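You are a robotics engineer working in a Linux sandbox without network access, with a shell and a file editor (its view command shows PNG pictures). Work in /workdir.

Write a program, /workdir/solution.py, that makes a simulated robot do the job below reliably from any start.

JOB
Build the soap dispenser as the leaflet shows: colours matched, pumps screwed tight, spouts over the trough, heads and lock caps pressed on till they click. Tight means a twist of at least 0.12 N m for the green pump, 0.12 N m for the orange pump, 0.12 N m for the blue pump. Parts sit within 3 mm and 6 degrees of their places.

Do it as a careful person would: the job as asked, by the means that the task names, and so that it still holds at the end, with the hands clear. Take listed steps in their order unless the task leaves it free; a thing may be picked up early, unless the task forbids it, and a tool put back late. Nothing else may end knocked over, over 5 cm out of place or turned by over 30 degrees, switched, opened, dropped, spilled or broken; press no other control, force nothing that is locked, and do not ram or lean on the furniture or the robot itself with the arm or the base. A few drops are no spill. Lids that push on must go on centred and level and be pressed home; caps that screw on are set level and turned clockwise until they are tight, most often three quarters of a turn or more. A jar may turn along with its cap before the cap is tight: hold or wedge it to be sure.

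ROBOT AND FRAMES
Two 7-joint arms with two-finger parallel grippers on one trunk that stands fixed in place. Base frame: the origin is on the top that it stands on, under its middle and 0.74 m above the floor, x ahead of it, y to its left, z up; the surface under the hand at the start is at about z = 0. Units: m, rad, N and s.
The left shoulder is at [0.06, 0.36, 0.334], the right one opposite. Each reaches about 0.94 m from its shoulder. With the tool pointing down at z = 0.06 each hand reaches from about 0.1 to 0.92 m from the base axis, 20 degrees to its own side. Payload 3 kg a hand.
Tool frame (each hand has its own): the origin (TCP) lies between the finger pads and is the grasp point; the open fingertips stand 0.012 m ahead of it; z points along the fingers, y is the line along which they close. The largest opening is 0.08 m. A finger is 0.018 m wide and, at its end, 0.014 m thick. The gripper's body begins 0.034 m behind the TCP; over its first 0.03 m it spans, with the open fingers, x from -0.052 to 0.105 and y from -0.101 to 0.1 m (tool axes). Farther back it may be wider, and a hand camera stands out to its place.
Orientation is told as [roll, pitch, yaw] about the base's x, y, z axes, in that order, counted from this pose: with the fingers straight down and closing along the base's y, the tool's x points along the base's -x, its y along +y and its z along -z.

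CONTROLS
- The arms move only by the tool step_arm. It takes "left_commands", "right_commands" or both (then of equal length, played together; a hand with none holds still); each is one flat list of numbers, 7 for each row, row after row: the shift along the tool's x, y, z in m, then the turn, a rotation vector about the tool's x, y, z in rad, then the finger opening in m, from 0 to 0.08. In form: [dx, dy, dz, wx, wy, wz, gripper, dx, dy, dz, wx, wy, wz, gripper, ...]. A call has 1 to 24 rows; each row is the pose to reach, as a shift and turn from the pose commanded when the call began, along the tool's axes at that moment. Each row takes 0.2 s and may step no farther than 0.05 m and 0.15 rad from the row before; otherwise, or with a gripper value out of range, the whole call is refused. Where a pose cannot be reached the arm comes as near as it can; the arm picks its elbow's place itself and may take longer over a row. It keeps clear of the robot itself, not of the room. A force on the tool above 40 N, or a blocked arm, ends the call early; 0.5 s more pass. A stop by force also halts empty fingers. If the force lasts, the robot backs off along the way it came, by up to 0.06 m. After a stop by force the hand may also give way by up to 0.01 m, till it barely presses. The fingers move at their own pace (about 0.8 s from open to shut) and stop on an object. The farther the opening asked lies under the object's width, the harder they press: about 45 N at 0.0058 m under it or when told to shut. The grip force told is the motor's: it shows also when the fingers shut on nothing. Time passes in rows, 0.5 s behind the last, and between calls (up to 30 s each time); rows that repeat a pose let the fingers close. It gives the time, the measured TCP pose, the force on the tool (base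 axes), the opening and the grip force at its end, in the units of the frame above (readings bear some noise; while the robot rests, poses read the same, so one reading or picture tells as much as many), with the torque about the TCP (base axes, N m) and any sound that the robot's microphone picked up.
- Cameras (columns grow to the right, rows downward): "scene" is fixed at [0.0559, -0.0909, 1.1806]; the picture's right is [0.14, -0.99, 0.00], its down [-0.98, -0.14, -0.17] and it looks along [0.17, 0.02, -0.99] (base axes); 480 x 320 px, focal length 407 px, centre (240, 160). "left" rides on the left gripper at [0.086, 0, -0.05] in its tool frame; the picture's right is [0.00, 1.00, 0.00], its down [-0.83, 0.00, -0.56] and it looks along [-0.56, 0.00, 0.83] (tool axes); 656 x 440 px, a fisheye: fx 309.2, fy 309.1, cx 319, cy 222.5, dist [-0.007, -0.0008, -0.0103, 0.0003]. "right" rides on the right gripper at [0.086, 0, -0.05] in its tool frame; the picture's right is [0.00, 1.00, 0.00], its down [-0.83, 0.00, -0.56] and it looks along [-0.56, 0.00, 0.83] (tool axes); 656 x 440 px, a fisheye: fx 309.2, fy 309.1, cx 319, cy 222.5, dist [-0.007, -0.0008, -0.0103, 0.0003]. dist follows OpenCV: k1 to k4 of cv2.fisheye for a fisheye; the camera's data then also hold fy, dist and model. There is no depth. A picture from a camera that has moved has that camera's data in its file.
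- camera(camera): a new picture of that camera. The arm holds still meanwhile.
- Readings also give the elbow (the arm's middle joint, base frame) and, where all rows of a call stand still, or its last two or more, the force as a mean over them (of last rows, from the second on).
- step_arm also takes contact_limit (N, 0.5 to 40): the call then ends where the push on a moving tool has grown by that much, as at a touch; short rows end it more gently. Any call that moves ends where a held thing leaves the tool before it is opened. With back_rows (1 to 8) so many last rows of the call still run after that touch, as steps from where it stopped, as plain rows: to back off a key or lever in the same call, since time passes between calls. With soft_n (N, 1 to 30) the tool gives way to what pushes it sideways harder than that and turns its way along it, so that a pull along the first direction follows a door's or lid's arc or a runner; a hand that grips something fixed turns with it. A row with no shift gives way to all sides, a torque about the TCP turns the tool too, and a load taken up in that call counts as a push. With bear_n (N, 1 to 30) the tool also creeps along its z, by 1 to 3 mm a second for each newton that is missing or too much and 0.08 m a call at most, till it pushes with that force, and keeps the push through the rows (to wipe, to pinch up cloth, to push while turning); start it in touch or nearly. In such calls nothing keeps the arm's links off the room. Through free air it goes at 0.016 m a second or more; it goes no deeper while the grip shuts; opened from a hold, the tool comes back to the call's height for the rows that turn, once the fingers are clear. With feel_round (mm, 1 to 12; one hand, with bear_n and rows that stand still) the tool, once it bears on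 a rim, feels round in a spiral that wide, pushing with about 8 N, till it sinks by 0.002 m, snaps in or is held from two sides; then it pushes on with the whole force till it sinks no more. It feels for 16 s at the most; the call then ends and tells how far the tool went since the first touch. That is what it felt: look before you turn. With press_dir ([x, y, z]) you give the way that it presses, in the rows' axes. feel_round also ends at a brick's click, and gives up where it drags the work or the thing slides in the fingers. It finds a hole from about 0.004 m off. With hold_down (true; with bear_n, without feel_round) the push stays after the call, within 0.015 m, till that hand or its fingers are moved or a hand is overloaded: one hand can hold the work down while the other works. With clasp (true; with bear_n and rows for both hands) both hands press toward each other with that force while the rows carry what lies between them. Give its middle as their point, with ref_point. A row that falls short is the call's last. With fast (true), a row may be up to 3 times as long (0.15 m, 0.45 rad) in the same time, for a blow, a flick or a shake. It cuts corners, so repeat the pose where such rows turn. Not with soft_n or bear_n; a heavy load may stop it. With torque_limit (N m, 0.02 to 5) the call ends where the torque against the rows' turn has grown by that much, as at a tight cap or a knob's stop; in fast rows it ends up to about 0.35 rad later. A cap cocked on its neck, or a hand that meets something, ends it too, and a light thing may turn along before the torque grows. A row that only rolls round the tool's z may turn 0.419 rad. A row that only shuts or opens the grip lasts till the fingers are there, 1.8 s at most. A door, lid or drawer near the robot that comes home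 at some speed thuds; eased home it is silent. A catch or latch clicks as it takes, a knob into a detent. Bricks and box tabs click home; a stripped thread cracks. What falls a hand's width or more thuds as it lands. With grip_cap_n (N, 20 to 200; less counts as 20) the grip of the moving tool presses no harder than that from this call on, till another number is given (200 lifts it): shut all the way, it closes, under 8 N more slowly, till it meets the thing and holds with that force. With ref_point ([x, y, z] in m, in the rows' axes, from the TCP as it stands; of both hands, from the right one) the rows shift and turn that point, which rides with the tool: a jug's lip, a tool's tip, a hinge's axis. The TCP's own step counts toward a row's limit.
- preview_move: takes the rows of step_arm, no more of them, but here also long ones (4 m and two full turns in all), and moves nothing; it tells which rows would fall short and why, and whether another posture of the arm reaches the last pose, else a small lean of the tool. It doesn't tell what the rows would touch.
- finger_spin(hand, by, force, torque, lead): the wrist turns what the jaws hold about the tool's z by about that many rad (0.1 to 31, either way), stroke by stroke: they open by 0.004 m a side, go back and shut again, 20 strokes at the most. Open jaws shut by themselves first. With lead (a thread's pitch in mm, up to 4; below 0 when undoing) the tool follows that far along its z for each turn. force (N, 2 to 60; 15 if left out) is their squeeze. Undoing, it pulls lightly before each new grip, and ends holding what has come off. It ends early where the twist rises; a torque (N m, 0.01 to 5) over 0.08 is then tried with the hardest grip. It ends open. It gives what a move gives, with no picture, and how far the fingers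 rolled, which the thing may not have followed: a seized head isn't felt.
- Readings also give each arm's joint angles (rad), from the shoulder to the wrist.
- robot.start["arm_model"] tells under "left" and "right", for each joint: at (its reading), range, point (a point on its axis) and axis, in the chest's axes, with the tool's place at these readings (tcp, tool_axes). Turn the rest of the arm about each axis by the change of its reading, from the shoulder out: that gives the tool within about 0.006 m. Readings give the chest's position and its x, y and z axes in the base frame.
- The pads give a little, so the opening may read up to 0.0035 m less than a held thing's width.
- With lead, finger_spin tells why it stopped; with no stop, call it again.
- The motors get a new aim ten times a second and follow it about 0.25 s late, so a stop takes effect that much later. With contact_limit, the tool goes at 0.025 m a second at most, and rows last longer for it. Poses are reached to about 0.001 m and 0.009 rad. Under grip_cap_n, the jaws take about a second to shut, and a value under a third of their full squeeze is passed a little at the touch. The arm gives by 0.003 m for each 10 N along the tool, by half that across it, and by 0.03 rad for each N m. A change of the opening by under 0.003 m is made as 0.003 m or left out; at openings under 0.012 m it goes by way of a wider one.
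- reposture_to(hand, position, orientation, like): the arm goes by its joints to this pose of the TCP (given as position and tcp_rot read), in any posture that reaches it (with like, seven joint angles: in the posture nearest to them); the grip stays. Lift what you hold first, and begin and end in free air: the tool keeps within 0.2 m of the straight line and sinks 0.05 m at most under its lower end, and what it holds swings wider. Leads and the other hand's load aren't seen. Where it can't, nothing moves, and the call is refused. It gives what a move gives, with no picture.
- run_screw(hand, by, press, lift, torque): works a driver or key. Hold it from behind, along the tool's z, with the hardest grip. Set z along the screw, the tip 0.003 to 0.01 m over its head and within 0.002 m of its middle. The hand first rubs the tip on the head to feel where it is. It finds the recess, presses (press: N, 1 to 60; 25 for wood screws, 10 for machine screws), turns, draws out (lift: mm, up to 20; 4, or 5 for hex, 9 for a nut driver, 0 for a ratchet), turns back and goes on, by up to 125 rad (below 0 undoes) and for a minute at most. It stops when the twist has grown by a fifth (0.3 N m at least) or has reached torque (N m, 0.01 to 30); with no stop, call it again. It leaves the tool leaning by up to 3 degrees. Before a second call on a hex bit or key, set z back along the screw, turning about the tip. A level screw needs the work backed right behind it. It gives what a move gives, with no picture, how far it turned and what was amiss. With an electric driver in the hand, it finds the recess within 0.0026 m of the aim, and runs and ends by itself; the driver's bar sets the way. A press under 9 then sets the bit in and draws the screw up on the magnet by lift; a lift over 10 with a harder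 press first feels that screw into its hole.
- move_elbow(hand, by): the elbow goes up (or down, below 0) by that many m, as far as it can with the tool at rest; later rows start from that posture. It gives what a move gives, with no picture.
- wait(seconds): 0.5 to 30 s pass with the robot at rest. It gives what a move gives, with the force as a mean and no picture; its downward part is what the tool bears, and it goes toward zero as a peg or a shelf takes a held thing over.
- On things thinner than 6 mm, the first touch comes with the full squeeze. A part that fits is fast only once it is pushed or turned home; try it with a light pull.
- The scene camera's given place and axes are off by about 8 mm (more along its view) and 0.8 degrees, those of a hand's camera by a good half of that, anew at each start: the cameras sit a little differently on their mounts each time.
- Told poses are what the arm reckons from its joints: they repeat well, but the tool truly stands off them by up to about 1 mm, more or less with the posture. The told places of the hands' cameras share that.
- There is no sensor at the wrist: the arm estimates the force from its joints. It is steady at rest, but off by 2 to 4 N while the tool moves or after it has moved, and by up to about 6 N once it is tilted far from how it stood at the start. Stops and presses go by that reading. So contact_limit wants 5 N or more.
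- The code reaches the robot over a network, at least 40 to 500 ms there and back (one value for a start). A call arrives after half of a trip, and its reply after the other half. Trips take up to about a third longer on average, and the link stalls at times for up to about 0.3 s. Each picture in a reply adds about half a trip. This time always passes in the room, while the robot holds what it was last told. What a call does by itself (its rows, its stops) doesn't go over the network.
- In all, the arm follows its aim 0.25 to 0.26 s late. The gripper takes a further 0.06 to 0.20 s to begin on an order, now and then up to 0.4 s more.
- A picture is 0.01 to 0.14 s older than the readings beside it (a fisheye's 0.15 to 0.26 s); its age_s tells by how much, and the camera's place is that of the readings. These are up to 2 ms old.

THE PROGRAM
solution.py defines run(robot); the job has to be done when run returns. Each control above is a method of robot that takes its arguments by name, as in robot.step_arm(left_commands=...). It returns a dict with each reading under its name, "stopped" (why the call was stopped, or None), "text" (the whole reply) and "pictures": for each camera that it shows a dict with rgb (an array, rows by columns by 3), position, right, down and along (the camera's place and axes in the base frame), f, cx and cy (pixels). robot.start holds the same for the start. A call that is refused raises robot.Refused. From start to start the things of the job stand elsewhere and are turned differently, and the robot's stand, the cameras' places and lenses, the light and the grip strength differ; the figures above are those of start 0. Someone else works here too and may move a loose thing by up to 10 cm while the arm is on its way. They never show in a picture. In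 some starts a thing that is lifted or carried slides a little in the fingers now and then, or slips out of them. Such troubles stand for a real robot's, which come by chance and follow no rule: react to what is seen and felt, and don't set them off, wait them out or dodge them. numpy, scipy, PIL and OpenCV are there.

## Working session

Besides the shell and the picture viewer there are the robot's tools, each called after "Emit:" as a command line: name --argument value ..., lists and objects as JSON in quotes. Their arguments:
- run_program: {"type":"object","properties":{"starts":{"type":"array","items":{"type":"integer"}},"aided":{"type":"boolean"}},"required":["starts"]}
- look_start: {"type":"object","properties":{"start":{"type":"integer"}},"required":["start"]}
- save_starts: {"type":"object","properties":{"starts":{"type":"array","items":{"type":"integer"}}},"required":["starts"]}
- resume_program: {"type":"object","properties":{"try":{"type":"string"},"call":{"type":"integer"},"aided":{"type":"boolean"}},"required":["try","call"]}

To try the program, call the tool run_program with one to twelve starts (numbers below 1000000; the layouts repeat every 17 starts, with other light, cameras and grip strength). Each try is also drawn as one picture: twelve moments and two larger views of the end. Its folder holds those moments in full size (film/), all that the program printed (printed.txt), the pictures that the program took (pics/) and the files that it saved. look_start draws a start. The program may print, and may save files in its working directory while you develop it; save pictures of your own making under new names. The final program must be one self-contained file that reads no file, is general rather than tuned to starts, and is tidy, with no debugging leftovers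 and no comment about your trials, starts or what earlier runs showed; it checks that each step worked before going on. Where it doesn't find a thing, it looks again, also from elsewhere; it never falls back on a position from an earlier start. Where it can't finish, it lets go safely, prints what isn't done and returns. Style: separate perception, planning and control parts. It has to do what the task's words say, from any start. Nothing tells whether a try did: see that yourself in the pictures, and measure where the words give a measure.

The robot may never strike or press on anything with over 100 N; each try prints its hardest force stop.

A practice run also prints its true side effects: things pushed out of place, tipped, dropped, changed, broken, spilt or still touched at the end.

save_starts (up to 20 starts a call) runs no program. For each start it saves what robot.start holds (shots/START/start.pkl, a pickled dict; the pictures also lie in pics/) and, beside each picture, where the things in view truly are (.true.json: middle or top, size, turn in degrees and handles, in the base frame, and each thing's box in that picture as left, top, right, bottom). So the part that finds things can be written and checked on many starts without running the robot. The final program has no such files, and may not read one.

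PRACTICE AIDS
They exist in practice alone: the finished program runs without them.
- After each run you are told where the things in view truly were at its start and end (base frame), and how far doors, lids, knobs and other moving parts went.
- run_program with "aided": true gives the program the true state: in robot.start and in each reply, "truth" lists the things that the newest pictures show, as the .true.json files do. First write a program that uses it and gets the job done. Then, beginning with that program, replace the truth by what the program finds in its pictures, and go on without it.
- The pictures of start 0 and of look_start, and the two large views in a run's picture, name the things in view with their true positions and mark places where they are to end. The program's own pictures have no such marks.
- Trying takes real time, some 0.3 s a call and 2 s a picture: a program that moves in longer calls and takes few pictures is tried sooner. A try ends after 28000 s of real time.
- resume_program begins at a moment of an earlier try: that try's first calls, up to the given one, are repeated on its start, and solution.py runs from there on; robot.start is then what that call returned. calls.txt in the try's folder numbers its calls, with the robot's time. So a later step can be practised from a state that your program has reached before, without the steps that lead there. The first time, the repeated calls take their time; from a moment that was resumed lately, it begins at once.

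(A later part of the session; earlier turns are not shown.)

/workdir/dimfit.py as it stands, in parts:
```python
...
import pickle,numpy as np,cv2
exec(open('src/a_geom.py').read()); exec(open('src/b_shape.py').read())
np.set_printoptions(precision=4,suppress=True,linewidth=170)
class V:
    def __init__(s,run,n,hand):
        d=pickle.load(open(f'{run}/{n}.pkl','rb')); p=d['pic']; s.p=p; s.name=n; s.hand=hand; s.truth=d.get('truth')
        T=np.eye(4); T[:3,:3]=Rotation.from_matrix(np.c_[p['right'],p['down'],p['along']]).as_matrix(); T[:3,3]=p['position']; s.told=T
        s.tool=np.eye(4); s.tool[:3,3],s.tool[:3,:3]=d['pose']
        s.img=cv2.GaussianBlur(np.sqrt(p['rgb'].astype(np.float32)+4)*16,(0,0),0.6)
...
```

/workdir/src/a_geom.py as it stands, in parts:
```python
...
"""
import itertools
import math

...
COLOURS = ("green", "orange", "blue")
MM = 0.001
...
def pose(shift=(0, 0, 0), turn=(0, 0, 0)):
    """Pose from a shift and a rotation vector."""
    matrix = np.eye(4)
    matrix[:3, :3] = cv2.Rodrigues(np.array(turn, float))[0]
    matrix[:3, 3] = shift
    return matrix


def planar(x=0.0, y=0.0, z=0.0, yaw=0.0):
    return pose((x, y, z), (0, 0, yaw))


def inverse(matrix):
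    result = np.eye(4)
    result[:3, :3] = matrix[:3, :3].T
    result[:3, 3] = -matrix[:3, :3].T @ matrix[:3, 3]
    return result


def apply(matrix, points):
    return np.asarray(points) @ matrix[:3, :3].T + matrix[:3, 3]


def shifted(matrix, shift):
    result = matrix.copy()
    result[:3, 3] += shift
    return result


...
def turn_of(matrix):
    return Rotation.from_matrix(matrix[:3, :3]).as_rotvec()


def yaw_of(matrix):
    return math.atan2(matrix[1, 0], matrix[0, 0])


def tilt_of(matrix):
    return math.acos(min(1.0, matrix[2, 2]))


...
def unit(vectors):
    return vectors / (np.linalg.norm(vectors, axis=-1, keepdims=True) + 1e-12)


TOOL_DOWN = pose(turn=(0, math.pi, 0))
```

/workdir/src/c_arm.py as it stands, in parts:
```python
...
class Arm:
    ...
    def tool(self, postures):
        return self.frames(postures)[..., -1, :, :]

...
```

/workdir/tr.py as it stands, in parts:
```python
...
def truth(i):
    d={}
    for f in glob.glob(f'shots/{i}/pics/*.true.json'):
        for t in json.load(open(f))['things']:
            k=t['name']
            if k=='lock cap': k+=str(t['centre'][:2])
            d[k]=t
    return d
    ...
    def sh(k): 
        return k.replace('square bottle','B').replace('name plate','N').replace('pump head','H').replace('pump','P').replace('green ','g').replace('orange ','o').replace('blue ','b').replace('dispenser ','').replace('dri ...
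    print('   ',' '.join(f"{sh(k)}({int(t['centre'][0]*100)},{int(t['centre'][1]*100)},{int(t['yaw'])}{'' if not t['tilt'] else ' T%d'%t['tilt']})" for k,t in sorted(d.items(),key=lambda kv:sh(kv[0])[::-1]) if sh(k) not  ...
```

View /workdir/pics/a.png

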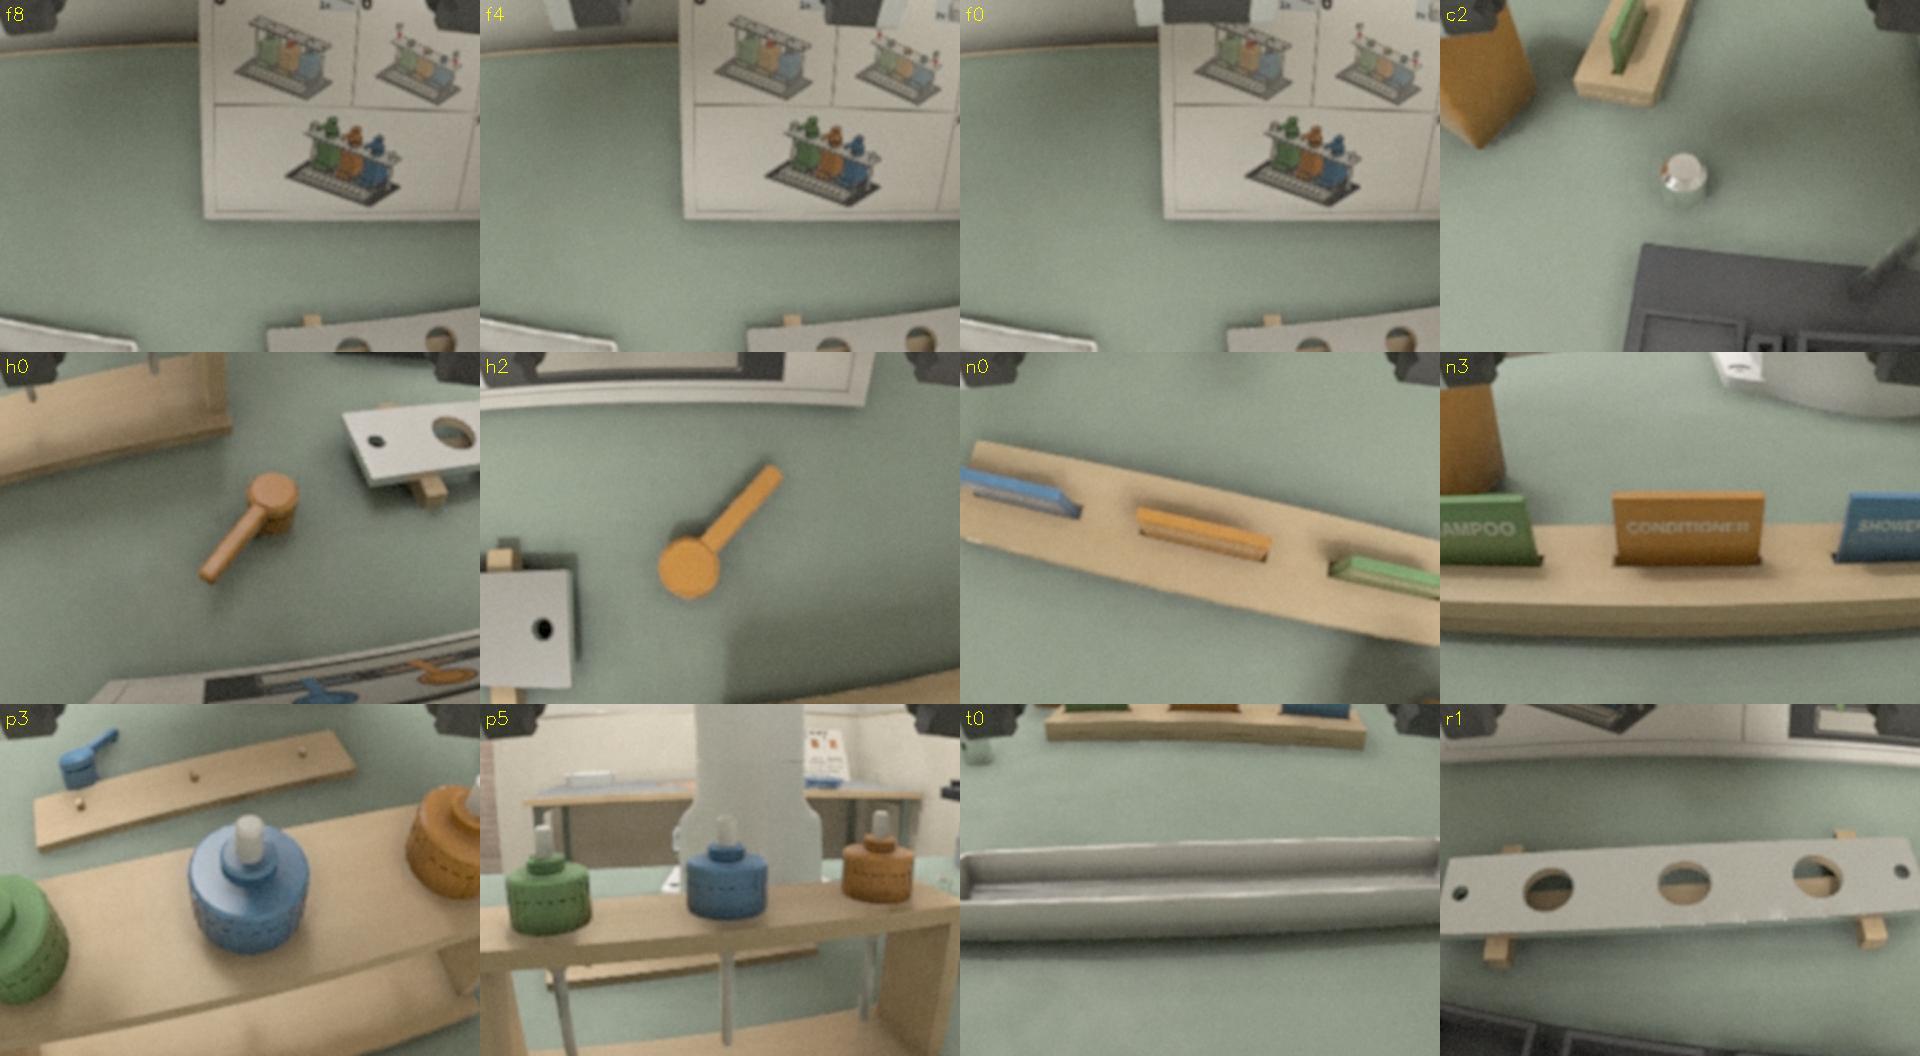

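```bash
cd /workdir; cp src/b_shape.py dev/b_shape_old.py; sed -i "s#src/b_shape.py#dev/b_shape_old.py#" dimfit.py
cat > src/b_shape.py <<'EOF'
class Boxes:
    """A batch of oriented boxes."""

    def __init__(self, poses, halves):
        self.poses = np.asarray(poses, float)
        self.halves = np.broadcast_to(halves, self.poses.shape[:-2] + (3,))

    @classmethod
    def spanning(cls, spans):
        """Boxes along the axes, each given by its ranges in x, y and z."""
        spans = np.array(spans, float).reshape(-1, 3, 2)
        poses = np.tile(np.eye(4), (len(spans), 1, 1))
        poses[:, :3, 3] = spans.mean(2)
        return cls(poses, np.ptp(spans, axis=2) / 2)

    @classmethod
    def joined(cls, batches):
        return cls(np.concatenate([batch.poses for batch in batches]),
                   np.concatenate([batch.halves for batch in batches]))

    def __getitem__(self, index):
        return Boxes(self.poses[index], self.halves[index])

    def at(self, poses):
        """The boxes carried to a pose, or to each of many."""
        return Boxes(poses[..., None, :, :] @ self.poses, self.halves)

    def grown(self, margin):
        return Boxes(self.poses, self.halves + margin)

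    def bounds(self):
        reach = (np.abs(self.poses[..., :3, :3]) @ self.halves[..., None])[..., 0]
        return self.poses[..., :3, 3] - reach, self.poses[..., :3, 3] + reach

    def gaps_to_points(self, points):
        """Distance of each point from each box; the boxes are on the last axis."""
        local = np.einsum("...bij,...pbi->...pbj", self.poses[..., :3, :3],
                          points[..., :, None, :] - self.poses[..., None, :, :3, 3])
        return np.linalg.norm(np.maximum(np.abs(local) - self.halves[..., None, :, :], 0), axis=-1)

    def gaps_to(self, others, enough):
        """Least gap between each of these boxes and the others, by separating axes; capped at enough."""
        mine = Boxes(self.poses.reshape(-1, 4, 4), self.halves.reshape(-1, 3))
        (low, high), (other_low, other_high) = mine.bounds(), others.bounds()
        near = np.flatnonzero(np.all((other_low < high.max(0) + enough) & (other_high > low.min(0) - enough), 1))
        i, j = np.nonzero(np.all((other_low[near] < high[:, None] + enough)
                                 & (other_high[near] > low[:, None] - enough), 2))
        a, b = mine[i], others[near[j]]
        axes_a, axes_b = a.poses[:, :3, :3], b.poses[:, :3, :3]
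        crossed = np.cross(axes_a[..., None], axes_b[:, :, None], axis=1).reshape(-1, 3, 9)
        axes = unit(np.concatenate([axes_a, axes_b, crossed], 2).swapaxes(1, 2))
        apart = (np.abs(axes @ (b.poses[:, :3, 3:] - a.poses[:, :3, 3:]))
                 - np.abs(axes @ axes_a) @ a.halves[..., None] - np.abs(axes @ axes_b) @ b.halves[..., None])[..., 0]
        gaps = np.full(len(low), enough, float)
        np.minimum.at(gaps, i, np.where(np.linalg.norm(axes, axis=2) > 0.5, apart, -1).max(1, initial=-1))
        return gaps.reshape(self.poses.shape[:-2])

    def depths(self, eye, rays):
        """How far each ray runs from the eye to the first box, and whether it comes in through a top face."""
        axes = self.poses[:, :3, :3]
        start = np.einsum("bij,bi->bj", axes, eye - self.poses[:, :3, 3])[:, :, None]
        pace = 1 / (axes.swapaxes(1, 2) @ rays.T + 1e-12)
        middle, half = -start * pace, self.halves[:, :, None] * np.abs(pace)
        enter = middle - half
        near = enter.max(1)
        return near, (middle + half).min(1), enter[:, 2] >= near


class Shape:
    """A rigid thing of boxes and upright cylinders, with the edges that show in a picture. Built in millimetres."""

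    def __init__(self, spacing=2.0):
        self.spacing = spacing * MM
        self.spans = []
        self.cylinders = []
        self.holes = []
        self.points = np.zeros((0, 3))
        self.tangents = np.zeros((0, 3))

    def _add(self, points, tangents):
        self.points = np.vstack([self.points, points])
        self.tangents = np.vstack([self.tangents, tangents])

    def line(self, a, b):
        a, b = MM * np.array(a), MM * np.array(b)
        count = max(1, round(np.linalg.norm(b - a) / self.spacing))
        share = (np.arange(count)[:, None] + 0.5) / count
        self._add(a + share * (b - a), np.tile(unit(b - a), (count, 1)))

    def circle(self, x, y, z, radius):
        count = max(16, round(2 * math.pi * radius * MM / self.spacing))
        angles = np.arange(count) * 2 * math.pi / count
        cos, sin, zero = np.cos(angles), np.sin(angles), np.zeros(count)
        self._add(MM * np.c_[x + radius * cos, y + radius * sin, zero + z], np.c_[-sin, cos, zero])

    def rectangle(self, x, y, z, length, width):
        corners = [(x + i * length / 2, y + j * width / 2, z) for i, j in ((1, 1), (-1, 1), (-1, -1), (1, -1))]
        for a, b in zip(corners, corners[1:] + corners[:1]):
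            self.line(a, b)
        return corners

    def solid(self, x, y, low, high, length, width):
        self.spans.append(MM * np.array([(x - length / 2, x + length / 2), (y - width / 2, y + width / 2), (low, high)]))
        return self

    def box(self, x, y, low, high, length, width):
        for a, b in zip(self.rectangle(x, y, low, length, width), self.rectangle(x, y, high, length, width)):
            self.line(a, b)
        return self.solid(x, y, low, high, length, width)

    def frame(self, x, y, low, high, length, width, wall):
        """Four walls round an opening of the given length and width."""
        for side in (-1, 1):
            self.solid(x + side * (length + wall) / 2, y, low, high, wall, width + 2 * wall)
            self.solid(x, y + side * (width + wall) / 2, low, high, length, wall)
        self.rectangle(x, y, high, length, width)
        self.rectangle(x, y, high, length + 2 * wall, width + 2 * wall)
        return self

    def cylinder(self, x, y, low, high, radius, foot=True):
        self.cylinders.append(MM * np.array([x, y, radius, low, high]))
        for z in (low, high)[not foot:]:
            self.circle(x, y, z, radius)
        return self

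    def hole(self, x, y, low, high, radius):
        self.holes.append(MM * np.array([x, y, radius, low]))
        self.circle(x, y, high, radius)
        return self

    @functools.cached_property
    def boxes(self):
        return Boxes.spanning(self.spans)

    @functools.cached_property
    def hull(self):
        """Boxes that cover the whole thing."""
        return Boxes.spanning(self.spans + [((x - r, x + r), (y - r, y + r), (low, high))
                                            for x, y, r, low, high in self.cylinders])

    def edges(self, eye):
        """Edge points and their tangents as seen from eye, the flanks of the cylinders included."""
        points, tangents = [self.points], [self.tangents]
        for x, y, radius, low, high in self.cylinders:
            away = math.hypot(eye[0] - x, eye[1] - y)
            if away > 1.3 * radius:
                count = max(1, round((high - low) / self.spacing))
                heights = low + (np.arange(count) + 0.5) * (high - low) / count
                for side in (-1, 1):
                    angle = math.atan2(eye[1] - y, eye[0] - x) + side * math.acos(radius / away)
                    foot = (x + radius * math.cos(angle), y + radius * math.sin(angle))
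                    points.append(np.c_[np.tile(foot, (count, 1)), heights])
                    tangents.append(np.tile((0.0, 0.0, 1.0), (count, 1)))
        return np.vstack(points), np.vstack(tangents)

    def cast(self, eye, rays):
        """Depth of the first surface that each ray meets, and whether that surface faces up."""
        def within_circle(x, y, radius):
            dx, dy = eye[0] - x, eye[1] - y
            a = rays[:, 0] ** 2 + rays[:, 1] ** 2 + 1e-12
            b = dx * rays[:, 0] + dy * rays[:, 1]
            square = b * b - a * (dx * dx + dy * dy - radius * radius)
            root = np.sqrt(np.maximum(square, 0))
            return np.where(square > 0, (-b - root) / a, np.inf), np.where(square > 0, (-b + root) / a, -np.inf)

        def at_height(z):
            return (z - eye[2]) / (rays[:, 2] + 1e-12)

        crossings = [self.boxes.depths(eye, rays)]
        for x, y, radius, low, high in self.cylinders:
            enter, leave = within_circle(x, y, radius)
            first, last = np.sort([at_height(low), at_height(high)], axis=0)
            crossings.append((np.maximum(enter, first), np.minimum(leave, last), first >= enter))
        near, far, on_top = (np.vstack(column) for column in zip(*crossings))
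        for x, y, radius, low in self.holes:
            enter, leave = within_circle(x, y, radius)
            leave = np.minimum(leave, np.where(at_height(low) > 0, at_height(low), np.inf))
            inside = (enter < near) & (near < leave)
            near, on_top = np.where(inside, leave, near), on_top & ~inside
        near = np.where((near < far) & (near > 0), near, np.inf)
        first, each = near.argmin(0), np.arange(len(rays))
        return near[first, each], on_top[first, each] & np.isfinite(near[first, each])
EOF
sed -i 's/^import itertools/import functools\nimport itertools/; s/^import math/import math\nfrom dataclasses import dataclass/' src/a_geom.py
cat > src/d_kit.py <<'EOF'
# ======================================================================================
# The kit: shapes, grips and seats
# ======================================================================================

FINGER_AHEAD = 0.012
FINGER_HALF_WIDTH = 0.009
WIDEST = 0.08
TILTS = np.radians([0, 15, -15, 30, -30, 45, -45])
QUARTER = math.pi / 2

PALM = Boxes.spanning(MM * np.array([
    ((-22, 22), (-103, 102), (-110, -34)), ((-32, 32), (-45, 45), (-126, -90)), ((-52, -20), (-17, 17), (-80, -45)),
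    ((68, 106), (-17, 17), (-80, -42)), ((20, 70), (-8, 8), (-95, -62)), ((-22, 22), (-90, -40), (-145, -100))]))


def fingers(opening):
    """Boxes round the two fingers in the tool's frame, from the tips to the knuckles."""
    steps = ((9, 0, 14.5, -7, 12), (10, 0, 20, -16, -7), (11, 0, 27, -34, -16))
    return Boxes.spanning([((-half * MM, half * MM), (side * (opening / 2 + inner * MM), side * (opening / 2 + outer * MM)),
                            (back * MM, front * MM)) for side in (-1, 1) for half, inner, outer, back, front in steps])


@dataclass(eq=False)
class Grip:
    """A way to hold a part: the tool's pose in the part's frame and the width between the pads."""
    tool: np.ndarray
    width: float
    cost: float

    @property
    def open(self):
        return min(WIDEST, max(self.width + 0.009, 0.014))


def grips(y, tips, yaws, width, cost=0.0, x=0.0):
    """Grips from above at each tilt, with the lowest corner of the fingers at the height tips (in mm)."""
    return [Grip(planar(x * MM, y * MM, tips * MM + FINGER_AHEAD * math.cos(tilt) + FINGER_HALF_WIDTH * abs(math.sin(tilt)), yaw)
                 @ TOOL_DOWN @ pose(turn=(0, tilt, 0)), width * MM, cost + 1.5 * abs(tilt))
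            for yaw in yaws for tilt in TILTS]


@dataclass(eq=False)
class Kind:
    """What is known of a kind of thing beforehand."""
    name: str
    shape: Shape
    turns: int = 2           # it looks the same after this share of a full turn
    grips: tuple = ()
    entry: float = 0.0       # how far it goes down into or over its seat
    shaded: bool = False     # its upward faces are brighter than its walls

    @property
    def symmetries(self):
        return [planar(yaw=2 * math.pi * step / self.turns) for step in range(self.turns)]


BAYS = dict(zip(COLOURS, (-66, 0, 66)))
POSTS = (-113, 113)
FLOOR, POCKET_Y, SLOT_Y, RECESS_Y = 8.3, 26.6, -9.4, -36.3
SHOULDER, NECK_TOP, BAR_THICKNESS = 81.5, 101.7, 6.0
ROUND = 24


def stand_shape():
    shape = Shape(4.0).box(0, 0, 0, FLOOR, 252, 120.6).frame(0, RECESS_Y, FLOOR, 13.3, 192.3, 34.4, 2.2)
    for x in BAYS.values():
        shape.frame(x, POCKET_Y, FLOOR, 29.6, 47.4, 47.4, 3.1).frame(x, SLOT_Y, FLOOR, 19.5, 45.4, 5, 3.3)
    for x in POSTS:
        shape.cylinder(x, POCKET_Y, FLOOR, 106.3, 3.6, foot=False)
    return shape


def bar_shape():
    shape = Shape(3.0).box(0, 0, 0, BAR_THICKNESS, 248, 46)
    for x, radius in [(x, 12.5) for x in BAYS.values()] + [(x, 4.1) for x in POSTS]:
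        shape.hole(x, 0, -50, BAR_THICKNESS, radius)
    return shape


STAND = Kind("stand", stand_shape(), turns=1, shaded=True)
PLATE = Kind("name plate", Shape(1.5).box(0, 0, 0, 32, 44, 4), entry=0.0112,
             grips=grips(0, 22.8, [0], 4) + grips(0, 22.8, [QUARTER], 44, cost=3))
TROUGH = Kind("trough", Shape(3.0).frame(0, 0, 0, 17, 184.6, 26.6, 2.7).solid(0, 0, 0, 2, 185, 27), entry=0.005,
              grips=grips(-14.65, 6.5, [0, math.pi], 2.7))
BOTTLE = Kind("bottle", Shape().box(0, 0, 0, SHOULDER, 44.6, 44.6).cylinder(0, 0, SHOULDER, NECK_TOP, 11.6)
              .hole(0, 0, 10, NECK_TOP, 8.7), turns=4, entry=0.0213,
              grips=grips(0, 62, [0], 46) + grips(0, 85, np.radians([0, 30, 45, 60]), 23.2, cost=2))
BAR = Kind("lock bar", bar_shape(), entry=0.0202, grips=grips(0, 1, [0], 46))
CAP = Kind("lock cap", Shape(1.2).cylinder(0, 0, 0, 15, 9.5).cylinder(0, 0, 15, 18.7, 6.6, foot=False),
           turns=ROUND, entry=0.011, grips=grips(0, 3, [0], 19))
PUMP = Kind("pump", Shape(1.5).cylinder(0, 0, 0, 19, 16).cylinder(0, 0, 19, 25, 7.3).cylinder(0, 0, 25, 36.5, 3.5)
            .cylinder(0, 0, -66, 0, 2.6), turns=ROUND, entry=0.08, grips=grips(0, 3, [0], 32))
HEAD = Kind("pump head", Shape(1.5).cylinder(0, 0, 0, 19.5, 11.5).box(0, -30.5, 13.4, 19.7, 7.6, 43), turns=1, entry=0.0115,
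            grips=grips(0, 3, [QUARTER, -QUARTER], 23)
            + grips(0, 3, np.radians([60, 120, -60, -120]), 23, cost=1))

HOLDER = Kind("plate holder", Shape(3.0).box(0, 0, 0, 13, 201, 40))
RACK = Kind("pump rack", Shape(3.0).box(0, 0, 82, 90, 210, 52).box(0, 0, 0, 7, 210, 72)
            .solid(-101, 0, 7, 82, 8, 52).solid(101, 0, 7, 82, 8, 52))
CRADLE = Kind("bar rest", Shape().solid(0, 0, 0, 6, 200, 30).solid(-93, 0, 0, 12, 14, 72).solid(93, 0, 0, 12, 14, 72))
BOARD = Kind("head board", Shape(3.0).box(0, 0, 0, 8, 200, 40).solid(0, 0, 8, 16, 146, 6))


@dataclass(eq=False)
class Thing:
    """One thing on the table, and for a part of the kit its seat in the stand's frame."""
    kind: Kind
    colour: str = ""
    seat: np.ndarray = None
    pose: np.ndarray = None
    seated: bool = False

    def __str__(self):
        return f"{self.colour} {self.kind.name}".strip()

    @property
    def hull(self):
        return self.kind.shape.hull.at(self.pose)


def kit():
    """The parts in the leaflet's order."""
    def part(kind, x, y, z, colour=""):
        return Thing(kind, colour, planar(x * MM, y * MM, z * MM))

    def one_in_each_bay(kind, y, z):
        return [part(kind, x, y, z, colour) for colour, x in BAYS.items()]

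    bar_top = FLOOR + SHOULDER + BAR_THICKNESS
    return (one_in_each_bay(PLATE, SLOT_Y, FLOOR) + [part(TROUGH, 0, RECESS_Y, FLOOR)]
            + one_in_each_bay(BOTTLE, POCKET_Y, FLOOR) + [part(BAR, 0, POCKET_Y, FLOOR + SHOULDER)]
            + [part(CAP, x, POCKET_Y, bar_top) for x in POSTS]
            + one_in_each_bay(PUMP, POCKET_Y, bar_top + 1) + one_in_each_bay(HEAD, POCKET_Y, bar_top + 26))
EOF
cat > src/e_view.py <<'EOF'
# ======================================================================================
# Perception: pictures and the fit of shapes to their edges
# ======================================================================================

class View:
    """One picture of a hand camera, with the tool's pose and the finger opening at that moment."""

    def __init__(self, picture, tool, opening, mount):
        self.rgb = picture["rgb"]
        self.focal = np.array([picture["f"], picture.get("fy", picture["f"])])
        self.centre = np.array([picture["cx"], picture["cy"]])
        self.distortion = picture["dist"]
        self.tool = tool
        self.mount = mount
        self.hand = Boxes.joined([fingers(opening).grown(1.5 * MM), PALM[:1]])
        self.image = cv2.GaussianBlur(16 * np.sqrt(self.rgb.astype(np.float32) + 4), (0, 0), 0.6)

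    @property
    def camera(self):
        return self.tool @ self.mount

    def pixels(self, rays):
        """Where directions in the camera's frame lie in the fisheye picture."""
        radius = np.hypot(rays[..., 0], rays[..., 1]) + 1e-12
        angle = np.arctan2(radius, rays[..., 2])
        bent = angle * np.polyval([*self.distortion[::-1], 1], np.minimum(angle, 1.3) ** 2)
        return rays[..., :2] * (bent / radius)[..., None] * self.focal + self.centre

    def project(self, points):
        return self.pixels(apply(inverse(self.camera), points))

    def within(self, pixels, border=4):
        height, width = self.rgb.shape[:2]
        return ((np.linalg.norm(pixels - self.centre, axis=-1) < 1.03 * self.focal[0] - border)
                & np.all((pixels > border) & (pixels < (width - 1 - border, height - 1 - border)), -1))

    def hidden(self, points, scenery):
        """Which points lie behind the hand or behind one of the things."""
        eye = self.camera[:3, 3]
        rays, depth = unit(points - eye), np.linalg.norm(points - eye, axis=1)
        near, far, _ = self.hand.at(self.tool).depths(eye, rays)
        hidden = np.any((near < far) & (near > 0) & (near < depth), 0)
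        for thing in scenery:
            low, high = thing.hull.bounds()
            near, far, _ = Boxes.spanning(np.c_[low.min(0), high.max(0)]).depths(eye, rays)
            crossing = np.flatnonzero((near[0] < np.minimum(far[0], depth)) & ~hidden)
            if len(crossing):
                local = inverse(thing.pose)
                first = thing.kind.shape.cast(apply(local, eye), rays[crossing] @ local[:3, :3].T)[0]
                hidden[crossing] = first < depth[crossing] - 1.5 * MM
        return hidden


def sample(image, pixels):
    flat = pixels.reshape(-1, 2).astype(np.float32)
    rows = np.resize(flat, (len(flat) // 1024 + 1, 1024, 2))
    values = cv2.remap(image, rows, None, cv2.INTER_LINEAR).reshape((-1,) + image.shape[2:])
    return values[:len(flat)].reshape(pixels.shape[:-1] + image.shape[2:])


class EdgeScan:
    """The picture's contrast across each visible edge point of a shape, over a range of pixels to both sides."""

    STEP = 0.5
    FAINT = 2.0

    def __init__(self, kind, place, view, scenery, reach):
        self.view = view
        to_camera = inverse(view.camera) @ place
        eye = inverse(to_camera)[:3, 3]
        pixel = 1 / view.focal[0]
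        points, tangents = kind.shape.edges(eye)
        depth, rays = np.linalg.norm(points - eye, axis=1), unit(points - eye)
        across = np.cross(rays, tangents)
        shown = (np.linalg.norm(across, axis=1) > 0.25) & view.within(view.pixels(apply(to_camera, points)))
        across = unit(across)
        (depth_a, up_a), (depth_b, up_b) = (kind.shape.cast(eye, rays + side * pixel * across) for side in (1, -1))
        outline = np.isinf(depth_a) | np.isinf(depth_b)
        depth_a, depth_b = np.minimum(depth_a, 9), np.minimum(depth_b, 9)
        shown &= np.minimum(depth_a, depth_b) > depth - 4 * MM
        shown &= np.minimum(np.abs(depth_a - depth), np.abs(depth_b - depth)) < 6 * MM
        shown &= (up_a != up_b) | (np.abs(depth_a - depth_b) > 4 * MM)
        for side in (-1, 1):
            beside = points[shown] + side * 2 * pixel * (across * depth[:, None])[shown]
            shown[shown] = ~view.hidden(apply(place, beside), scenery)
        brighter = np.where(up_a != up_b, 1.0 * up_a - up_b, np.sign(depth_b - depth_a) * up_a) * ~outline * kind.shaded

        self.points = apply(place, points[shown])
        self.pull = (across / (depth * pixel)[:, None])[shown] @ place[:3, :3].T
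        self.offsets = np.arange(-math.ceil(reach) - 1, math.ceil(reach) + 1.1, self.STEP)
        rays, across = (pixel_rays[shown] @ to_camera[:3, :3].T for pixel_rays in (rays, across))
        steps = np.r_[self.offsets[0] - self.STEP, self.offsets, self.offsets[-1] + self.STEP]
        lines = rays[:, None] + pixel * steps[:, None] * across[:, None]
        along = pixel * np.cross(across, rays)[:, None]
        profile = np.mean([sample(view.image, view.pixels(lines + shift * along)) for shift in (-1.5, 0, 1.5)], 0)
        slope = profile[:, 2:] - profile[:, :-2]
        signed = np.maximum(0, slope.sum(2) * brighter[shown, None] / math.sqrt(3))
        self.contrast = np.where(brighter[shown, None] != 0, signed, np.linalg.norm(slope, axis=2))

    def jacobian(self, pivot):
        """Pixels that each edge point moves across its edge for a small shift and turn in the pivot's frame."""
        points, pull = apply(inverse(pivot), self.points), self.pull @ pivot[:3, :3]
        return np.c_[pull, np.cross(points, pull)]

    def score(self, moves, blur):
        """Contrast under the edges for each column of moves."""
        soft = ndimage.gaussian_filter1d(np.sqrt(np.maximum(self.contrast - self.FAINT, 0)), blur / self.STEP, axis=1)
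        index = np.clip(np.round((moves - self.offsets[0]) / self.STEP).astype(int), 0, len(self.offsets) - 1)
        return np.take_along_axis(soft, index, 1).sum(0)

    def peaks(self, expected, window):
        """Offset of the likeliest edge near the expected one at each point, and its weight."""
        before, here, after = self.contrast[:, :-2], self.contrast[:, 1:-1], self.contrast[:, 2:]
        nearness = np.exp(-0.5 * ((self.offsets[1:-1] - expected[:, None]) / window) ** 2)
        merit = (here >= after) & (here > before) & (here > self.FAINT)
        merit = merit * np.minimum(here, 15 + 0.2 * here) * nearness
        best, each = merit.argmax(1), np.arange(len(merit))
        a, b, c = before[each, best], here[each, best], after[each, best]
        offset = self.offsets[1 + best] + 0.5 * self.STEP * (a - c) / np.minimum(a - 2 * b + c, -1e-6)
        return offset, np.minimum(b / 8, 1) * (merit[each, best] > 0)


@dataclass
class Fit:
    pose: np.ndarray
    support: float   # share of the visible edge points that lie on an edge of the pictures
    count: int       # number of visible edge points


def spread(x=0.0, y=0.0, z=0.0, roll=0.0, pitch=0.0, yaw=0.0):
    """How far a pose may be off, in millimetres and degrees."""
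    return np.r_[MM * np.array([x, y, z]), np.radians([roll, pitch, yaw])]


def settle(scans, jacobian, move, drift, window):
    """Robust least squares for the move (in units of its spread) that lays the edges on those of the pictures."""
    cuts = np.cumsum([len(scan.points) for scan in scans])[:-1]
    found = [scan.peaks(expected, window) for scan, expected in zip(scans, np.split(jacobian @ move, cuts))]
    offsets, strength = (np.concatenate(column) for column in zip(*found))
    for _ in range(6):
        weights = strength / (1 + ((offsets - jacobian @ move) / (0.15 + 0.25 * window)) ** 2)
        weighted = jacobian.T * weights
        move = np.linalg.solve(weighted @ jacobian + np.eye(len(move)), weighted @ offsets - drift)
    return move, (strength > 0) & (np.abs(offsets - jacobian @ move) < 0.9)


def fit(kind, guess, views, play, scenery=(), pivot=None):
    """Pose of a thing near the guess that best explains the views. The play is told in the pivot's frame."""
    pivot = guess if pivot is None else pivot
    drift, place, agreed = np.zeros(6), guess, np.zeros(0)
    trials = np.random.default_rng(0).normal(size=(6, 1500)) * (play > 0)[:, None]
    trials[:, 0] = 0
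    for stage, window in enumerate((2.5, 1.6, 1.1)):
        scans = [EdgeScan(kind, place, view, scenery, 4) for view in views]
        jacobian = np.vstack([scan.jacobian(pivot) for scan in scans]) * play
        if len(jacobian) < 12:
            return Fit(guess, 0.0, 0)
        move = np.zeros(6)
        reach = min(60, 2.5 * np.percentile(np.linalg.norm(jacobian, axis=1), 90))
        if stage == 0 and reach > 4:
            scans = [EdgeScan(kind, place, view, scenery, reach) for view in views]
            for zoom in (1, 0.35):
                moves = move[:, None] + zoom * trials
                scores = sum(scan.score(scan.jacobian(pivot) * play @ moves, max(0.7, zoom * reach / 15)) for scan in scans)
                move = moves[:, np.argmax(scores * (1 - 0.01 * np.sum(moves ** 2, 0)))]
        move, agreed = settle(scans, jacobian, move, drift, window)
        drift += move
        place = pivot @ pose(*np.split(drift * play, 2)) @ inverse(pivot) @ guess
    return Fit(place, float(agreed.mean()), len(agreed))


def calibrate(kind, guess, views, scenery):
    """Corrects the mount that the views share, together with the pose of a thing that they all show."""
    mount = views[0].mount
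    play = np.r_[spread(6, 6, 1.5, 0.3, 0.3, 2), spread(4, 4, 4, 0.7, 0.7, 0.7)]
    told, drift, place = mount.copy(), np.zeros(12), guess
    alone = [fit(kind, guess, [view], spread(5, 5, 3, 0.7, 0.7, 1.5), scenery) for view in views]
    for stage, window in enumerate((3.0, 2.2, 1.6, 1.1, 1.1)):
        scans = [EdgeScan(kind, place, view, scenery, 30 if stage == 0 else 5) for view in views]
        jacobians = [np.c_[scan.jacobian(guess), -scan.jacobian(scan.view.camera)] * play for scan in scans]
        jacobian, move = np.vstack(jacobians), np.zeros(12)
        if stage == 0:
            steps = [inverse(guess) @ found.pose for found in alone]
            seen = np.concatenate([scan.jacobian(guess) @ np.r_[step[:3, 3], turn_of(step)] for scan, step in zip(scans, steps)])
            for _ in range(8):
                weighted = jacobian.T / (1 + (seen - jacobian @ move) ** 2)
                move = np.linalg.solve(weighted @ jacobian + np.eye(12), weighted @ seen)
        move, agreed = settle(scans, jacobian, move, drift, window)
        drift += move
        steps = np.split(drift * play, 4)
        place = guess @ pose(*steps[:2])
        mount[:] = told @ pose(*steps[2:])
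    return Fit(place, float(agreed.mean()), len(agreed))
EOF
cat > lib.py <<'EOF'
import glob,pickle,time,sys,warnings
import numpy as np
for _f in sorted(glob.glob('/workdir/src/*.py')): exec(compile(open(_f).read(),_f,'exec'))
np.set_printoptions(precision=4,suppress=True,linewidth=170)
def told(p):
    T=np.eye(4); T[:3,:3]=Rotation.from_matrix(np.c_[p['right'],p['down'],p['along']]).as_matrix(); T[:3,3]=p['position']; return T
def oldview(run,n,mount=None,opening=0.08):
    d=pickle.load(open(f'{run}/{n}.pkl','rb')); p=d['pic']; tool=np.eye(4); tool[:3,3],tool[:3,:3]=d['pose']
    M=np.eye(4); M[:3,:3]=np.c_[(0,1,0),(-0.8267,0,-0.5627),(-0.5627,0,0.8267)]; M[:3,:3]=Rotation.from_matrix(M[:3,:3]).as_matrix(); M[:3,3]=(0.086,0,-0.05)
    v=View(p,told(p)@inverse(M),opening,M if mount is None else mount); v.name=n; v.truth=d.get('truth'); return v
def show(T): return f'{(T[:3,3]*1000).round(2)} yaw {np.degrees(yaw_of(T)):.2f} tilt {np.degrees(tilt_of(T)):.2f}'
def overlay(items,size=(480,360),cols=4,name='pics/a.png',pad=12,whole=False):
    """items: (view,[(kind,pose)...],scenery,label)"""
    ims=[]
    for v,things,scen,label in items:
        uvs=[v.project(EdgeScan(k,P,v,scen,2).points) for k,P in things]; uv=np.vstack(uvs+[np.zeros((0,2))])
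        if not len(uv) or whole: lo,hi=np.array([0,0.]),np.array([656,440.])
        else: lo,hi=uv.min(0)-pad,uv.max(0)+pad
        sc=min(size[0]/(hi-lo)[0],size[1]/(hi-lo)[1]); c=(lo+hi)/2
        M=np.array([[-sc,0,size[0]/2+sc*c[0]],[0,-sc,size[1]/2+sc*c[1]]])
        im=cv2.warpAffine(v.rgb,M,size,flags=cv2.INTER_CUBIC); im=(255*(im/255.)**0.7).astype(np.uint8)
        for u,col in zip(uvs,itertools.cycle([(255,0,60),(255,255,0),(0,255,255)])):
            for q in u@M[:,:2].T+M[:,2]: cv2.circle(im,(int(q[0]*16),int(q[1]*16)),12,col,-1,cv2.LINE_AA,4)
        cv2.putText(im,label,(3,14),0,0.5,(255,255,0)); ims.append(im)
    cols=min(cols,len(ims))
    while len(ims)%cols: ims.append(ims[0]*0)
    cv2.imwrite(name,np.vstack([np.hstack(ims[i:i+cols]) for i in range(0,len(ims),cols)])[...,::-1])
EOF
cat > t3.py <<'EOF'
from lib import *
R='runs/009_start0'; M=oldview(R,'s0').mount; M0=M.copy()
vs=[oldview(R,f's{i}',M) for i in range(13)]
t=time.time(); f=calibrate(STAND,planar(0.289,-0.117,0,np.radians(-97)),vs,[]); print(time.time()-t,show(f.pose),f.support,f.count); D=inverse(M0)@M; print(D[:3,3],turn_of(D),pickle.load(open('mo9.pkl','rb')))
S=f.pose
for v in vs:
    t=time.time(); g=fit(STAND,shifted(S,(0.003,-0.002,0.001)),[v],spread(3,3,2,.3,.3,1)); print(v.name,show(inverse(S)@g.pose),round(g.support,2),g.count,round(time.time()-t,2))
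it=[]
for n,k,K,P in(('b',4,BOTTLE,planar(0.157,0.097,0,np.radians(57))),('p',6,PUMP,planar(0.369,-0.431,0.09,0)),('h',3,HEAD,planar(0.466,-0.326,0,np.radians(48))@planar(0,0.0205)),('c',3,CAP,planar(0.261,0.046,0,0)),('n',4,PLATE,planar(0.251,0.191,0.006,np.radians(-103))),('t',4,TROUGH,planar(0.419,0.169,0,np.radians(-95))),('r',3,BAR,planar(0.42,-0.141,0.012,np.radians(-87)))):
    sc=[Thing(HOLDER,pose=planar(0.251,0.191,0,np.radians(-103))),Thing(RACK,pose=planar(0.369,-0.431,0,np.radians(-84)))]
    for i in range(k):
        v=oldview(R,f'{n}{i}',M); g=fit(K,shifted(P,(0.004,0.003,0))@planar(yaw=0.03),[v],spread(4,4,.3,0,0,3*(K.turns<9)),sc); print(v.name,show(inverse(P)@g.pose),round(g.support,2),g.count)
        if i<2 or n in 'c': it.append((v,[(K,g.pose)],sc,v.name))
overlay(it,(380,280),5)
EOF
python t3.py
```

```text
2.0828542709350586 [ 286.76 -114.94   -0.14] yaw -97.77 tilt 0.20 0.7703112806728518 11533
[0.0009 0.0006 0.0021] [-0.0083  0.0052  0.0054] {'right': array([ 0.0007,  0.0004,  0.002 , -0.0092,  0.006 ,  0.0053])}
s0 [-0.3   0.04 -0.12] yaw 0.01 tilt 0.08 0.91 952 0.09
s1 [-0.13  0.07  0.33] yaw 0.04 tilt 0.18 0.85 905 0.08
s2 [0.18 0.19 0.08] yaw -0.03 tilt 0.03 0.84 941 0.08
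s3 [ 0.06 -0.09 -0.03] yaw -0.01 tilt 0.07 0.81 923 0.08
s4 [-0.15  0.11 -0.2 ] yaw -0.02 tilt 0.09 0.79 922 0.08
s5 [-0.16 -0.06  0.15] yaw 0.01 tilt 0.10 0.84 792 0.07
s6 [-0.07 -0.   -0.02] yaw -0.06 tilt 0.05 0.64 810 0.08
s7 [0.13 0.11 0.14] yaw 0.03 tilt 0.10 0.71 860 0.1
s8 [ 0.05 -0.15  0.01] yaw 0.01 tilt 0.11 0.65 760 0.08
s9 [-0.94 -0.3  -1.53] yaw -0.10 tilt 0.17 0.69 922 0.09
s10 [ 0.06 -0.39  0.06] yaw 0.02 tilt 0.08 0.85 955 0.09
s11 [ 0.12 -0.09 -0.14] yaw -0.01 tilt 0.14 0.8 917 0.09
s12 [0.03 0.09 0.1 ] yaw -0.02 tilt 0.18 0.83 875 0.1
b0 [-0.36 -0.37  0.18] yaw -0.09 tilt 0.00 0.95 151
b1 [-0.21 -0.58 -0.36] yaw -0.28 tilt 0.00 0.92 268
b2 [-0.65 -0.44 -0.35] yaw 0.63 tilt 0.00 0.81 263
b3 [-0.57  0.34 -0.75] yaw -0.72 tilt 0.00 0.76 282
p0 [ 0.64 -0.05 -0.21] yaw 1.72 tilt 0.00 0.82 114
p1 [ 0.68  0.27 -0.25] yaw 1.72 tilt 0.00 0.82 174
p2 [ 0.68 -0.21 -0.09] yaw 1.72 tilt 0.00 0.85 170
p3 [ 0.85 -0.4  -0.09] yaw 1.72 tilt 0.00 0.82 174
p4 [ 0.82 -0.35 -0.03] yaw 1.72 tilt 0.00 0.67 230
p5 [ 0.29 -0.02 -0.04] yaw 1.72 tilt 0.00 0.64 206
h0 [ 1.03 -1.6  -0.07] yaw -1.56 tilt 0.00 0.57 158
h1 [ 0.21 -0.95 -0.09] yaw 0.00 tilt 0.00 0.76 151
h2 [-0.12 -0.22 -0.02] yaw 0.35 tilt 0.00 0.89 107
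c0 [ 3.69  1.95 -0.01] yaw 1.72 tilt 0.00 0.44 50
c1 [ 0.08  0.24 -0.02] yaw 1.72 tilt 0.00 0.89 107
c2 [0.14 0.07 0.  ] yaw 1.72 tilt 0.00 0.81 109
n0 [-3.16  3.5  -0.02] yaw -0.15 tilt 0.00 0.9 80
n1 [-5.52 -0.04 -0.02] yaw -0.45 tilt 0.00 0.85 102
n2 [ 0.07  0.08 -0.08] yaw -0.02 tilt 0.00 0.7 101
n3 [ 0.42  1.08 -0.09] yaw -1.22 tilt 0.00 0.78 100
t0 [ 0.27  0.2  -0.38] yaw -0.49 tilt 0.00 0.98 290
t1 [-0.5   0.31  0.04] yaw -0.40 tilt 0.00 0.84 290
t2 [-0.45  0.37  0.01] yaw -0.37 tilt 0.00 0.94 290
t3 [-0.8   0.14 -0.17] yaw -0.41 tilt 0.00 0.92 290
r0 [ 0.52 -0.41 -0.17] yaw 0.04 tilt 0.00 0.94 310
r1 [ 0.47 -0.5   0.12] yaw 0.07 tilt 0.00 0.93 393
r2 [ 0.91 -0.04 -0.06] yaw 0.03 tilt 0.00 0.96 308
```

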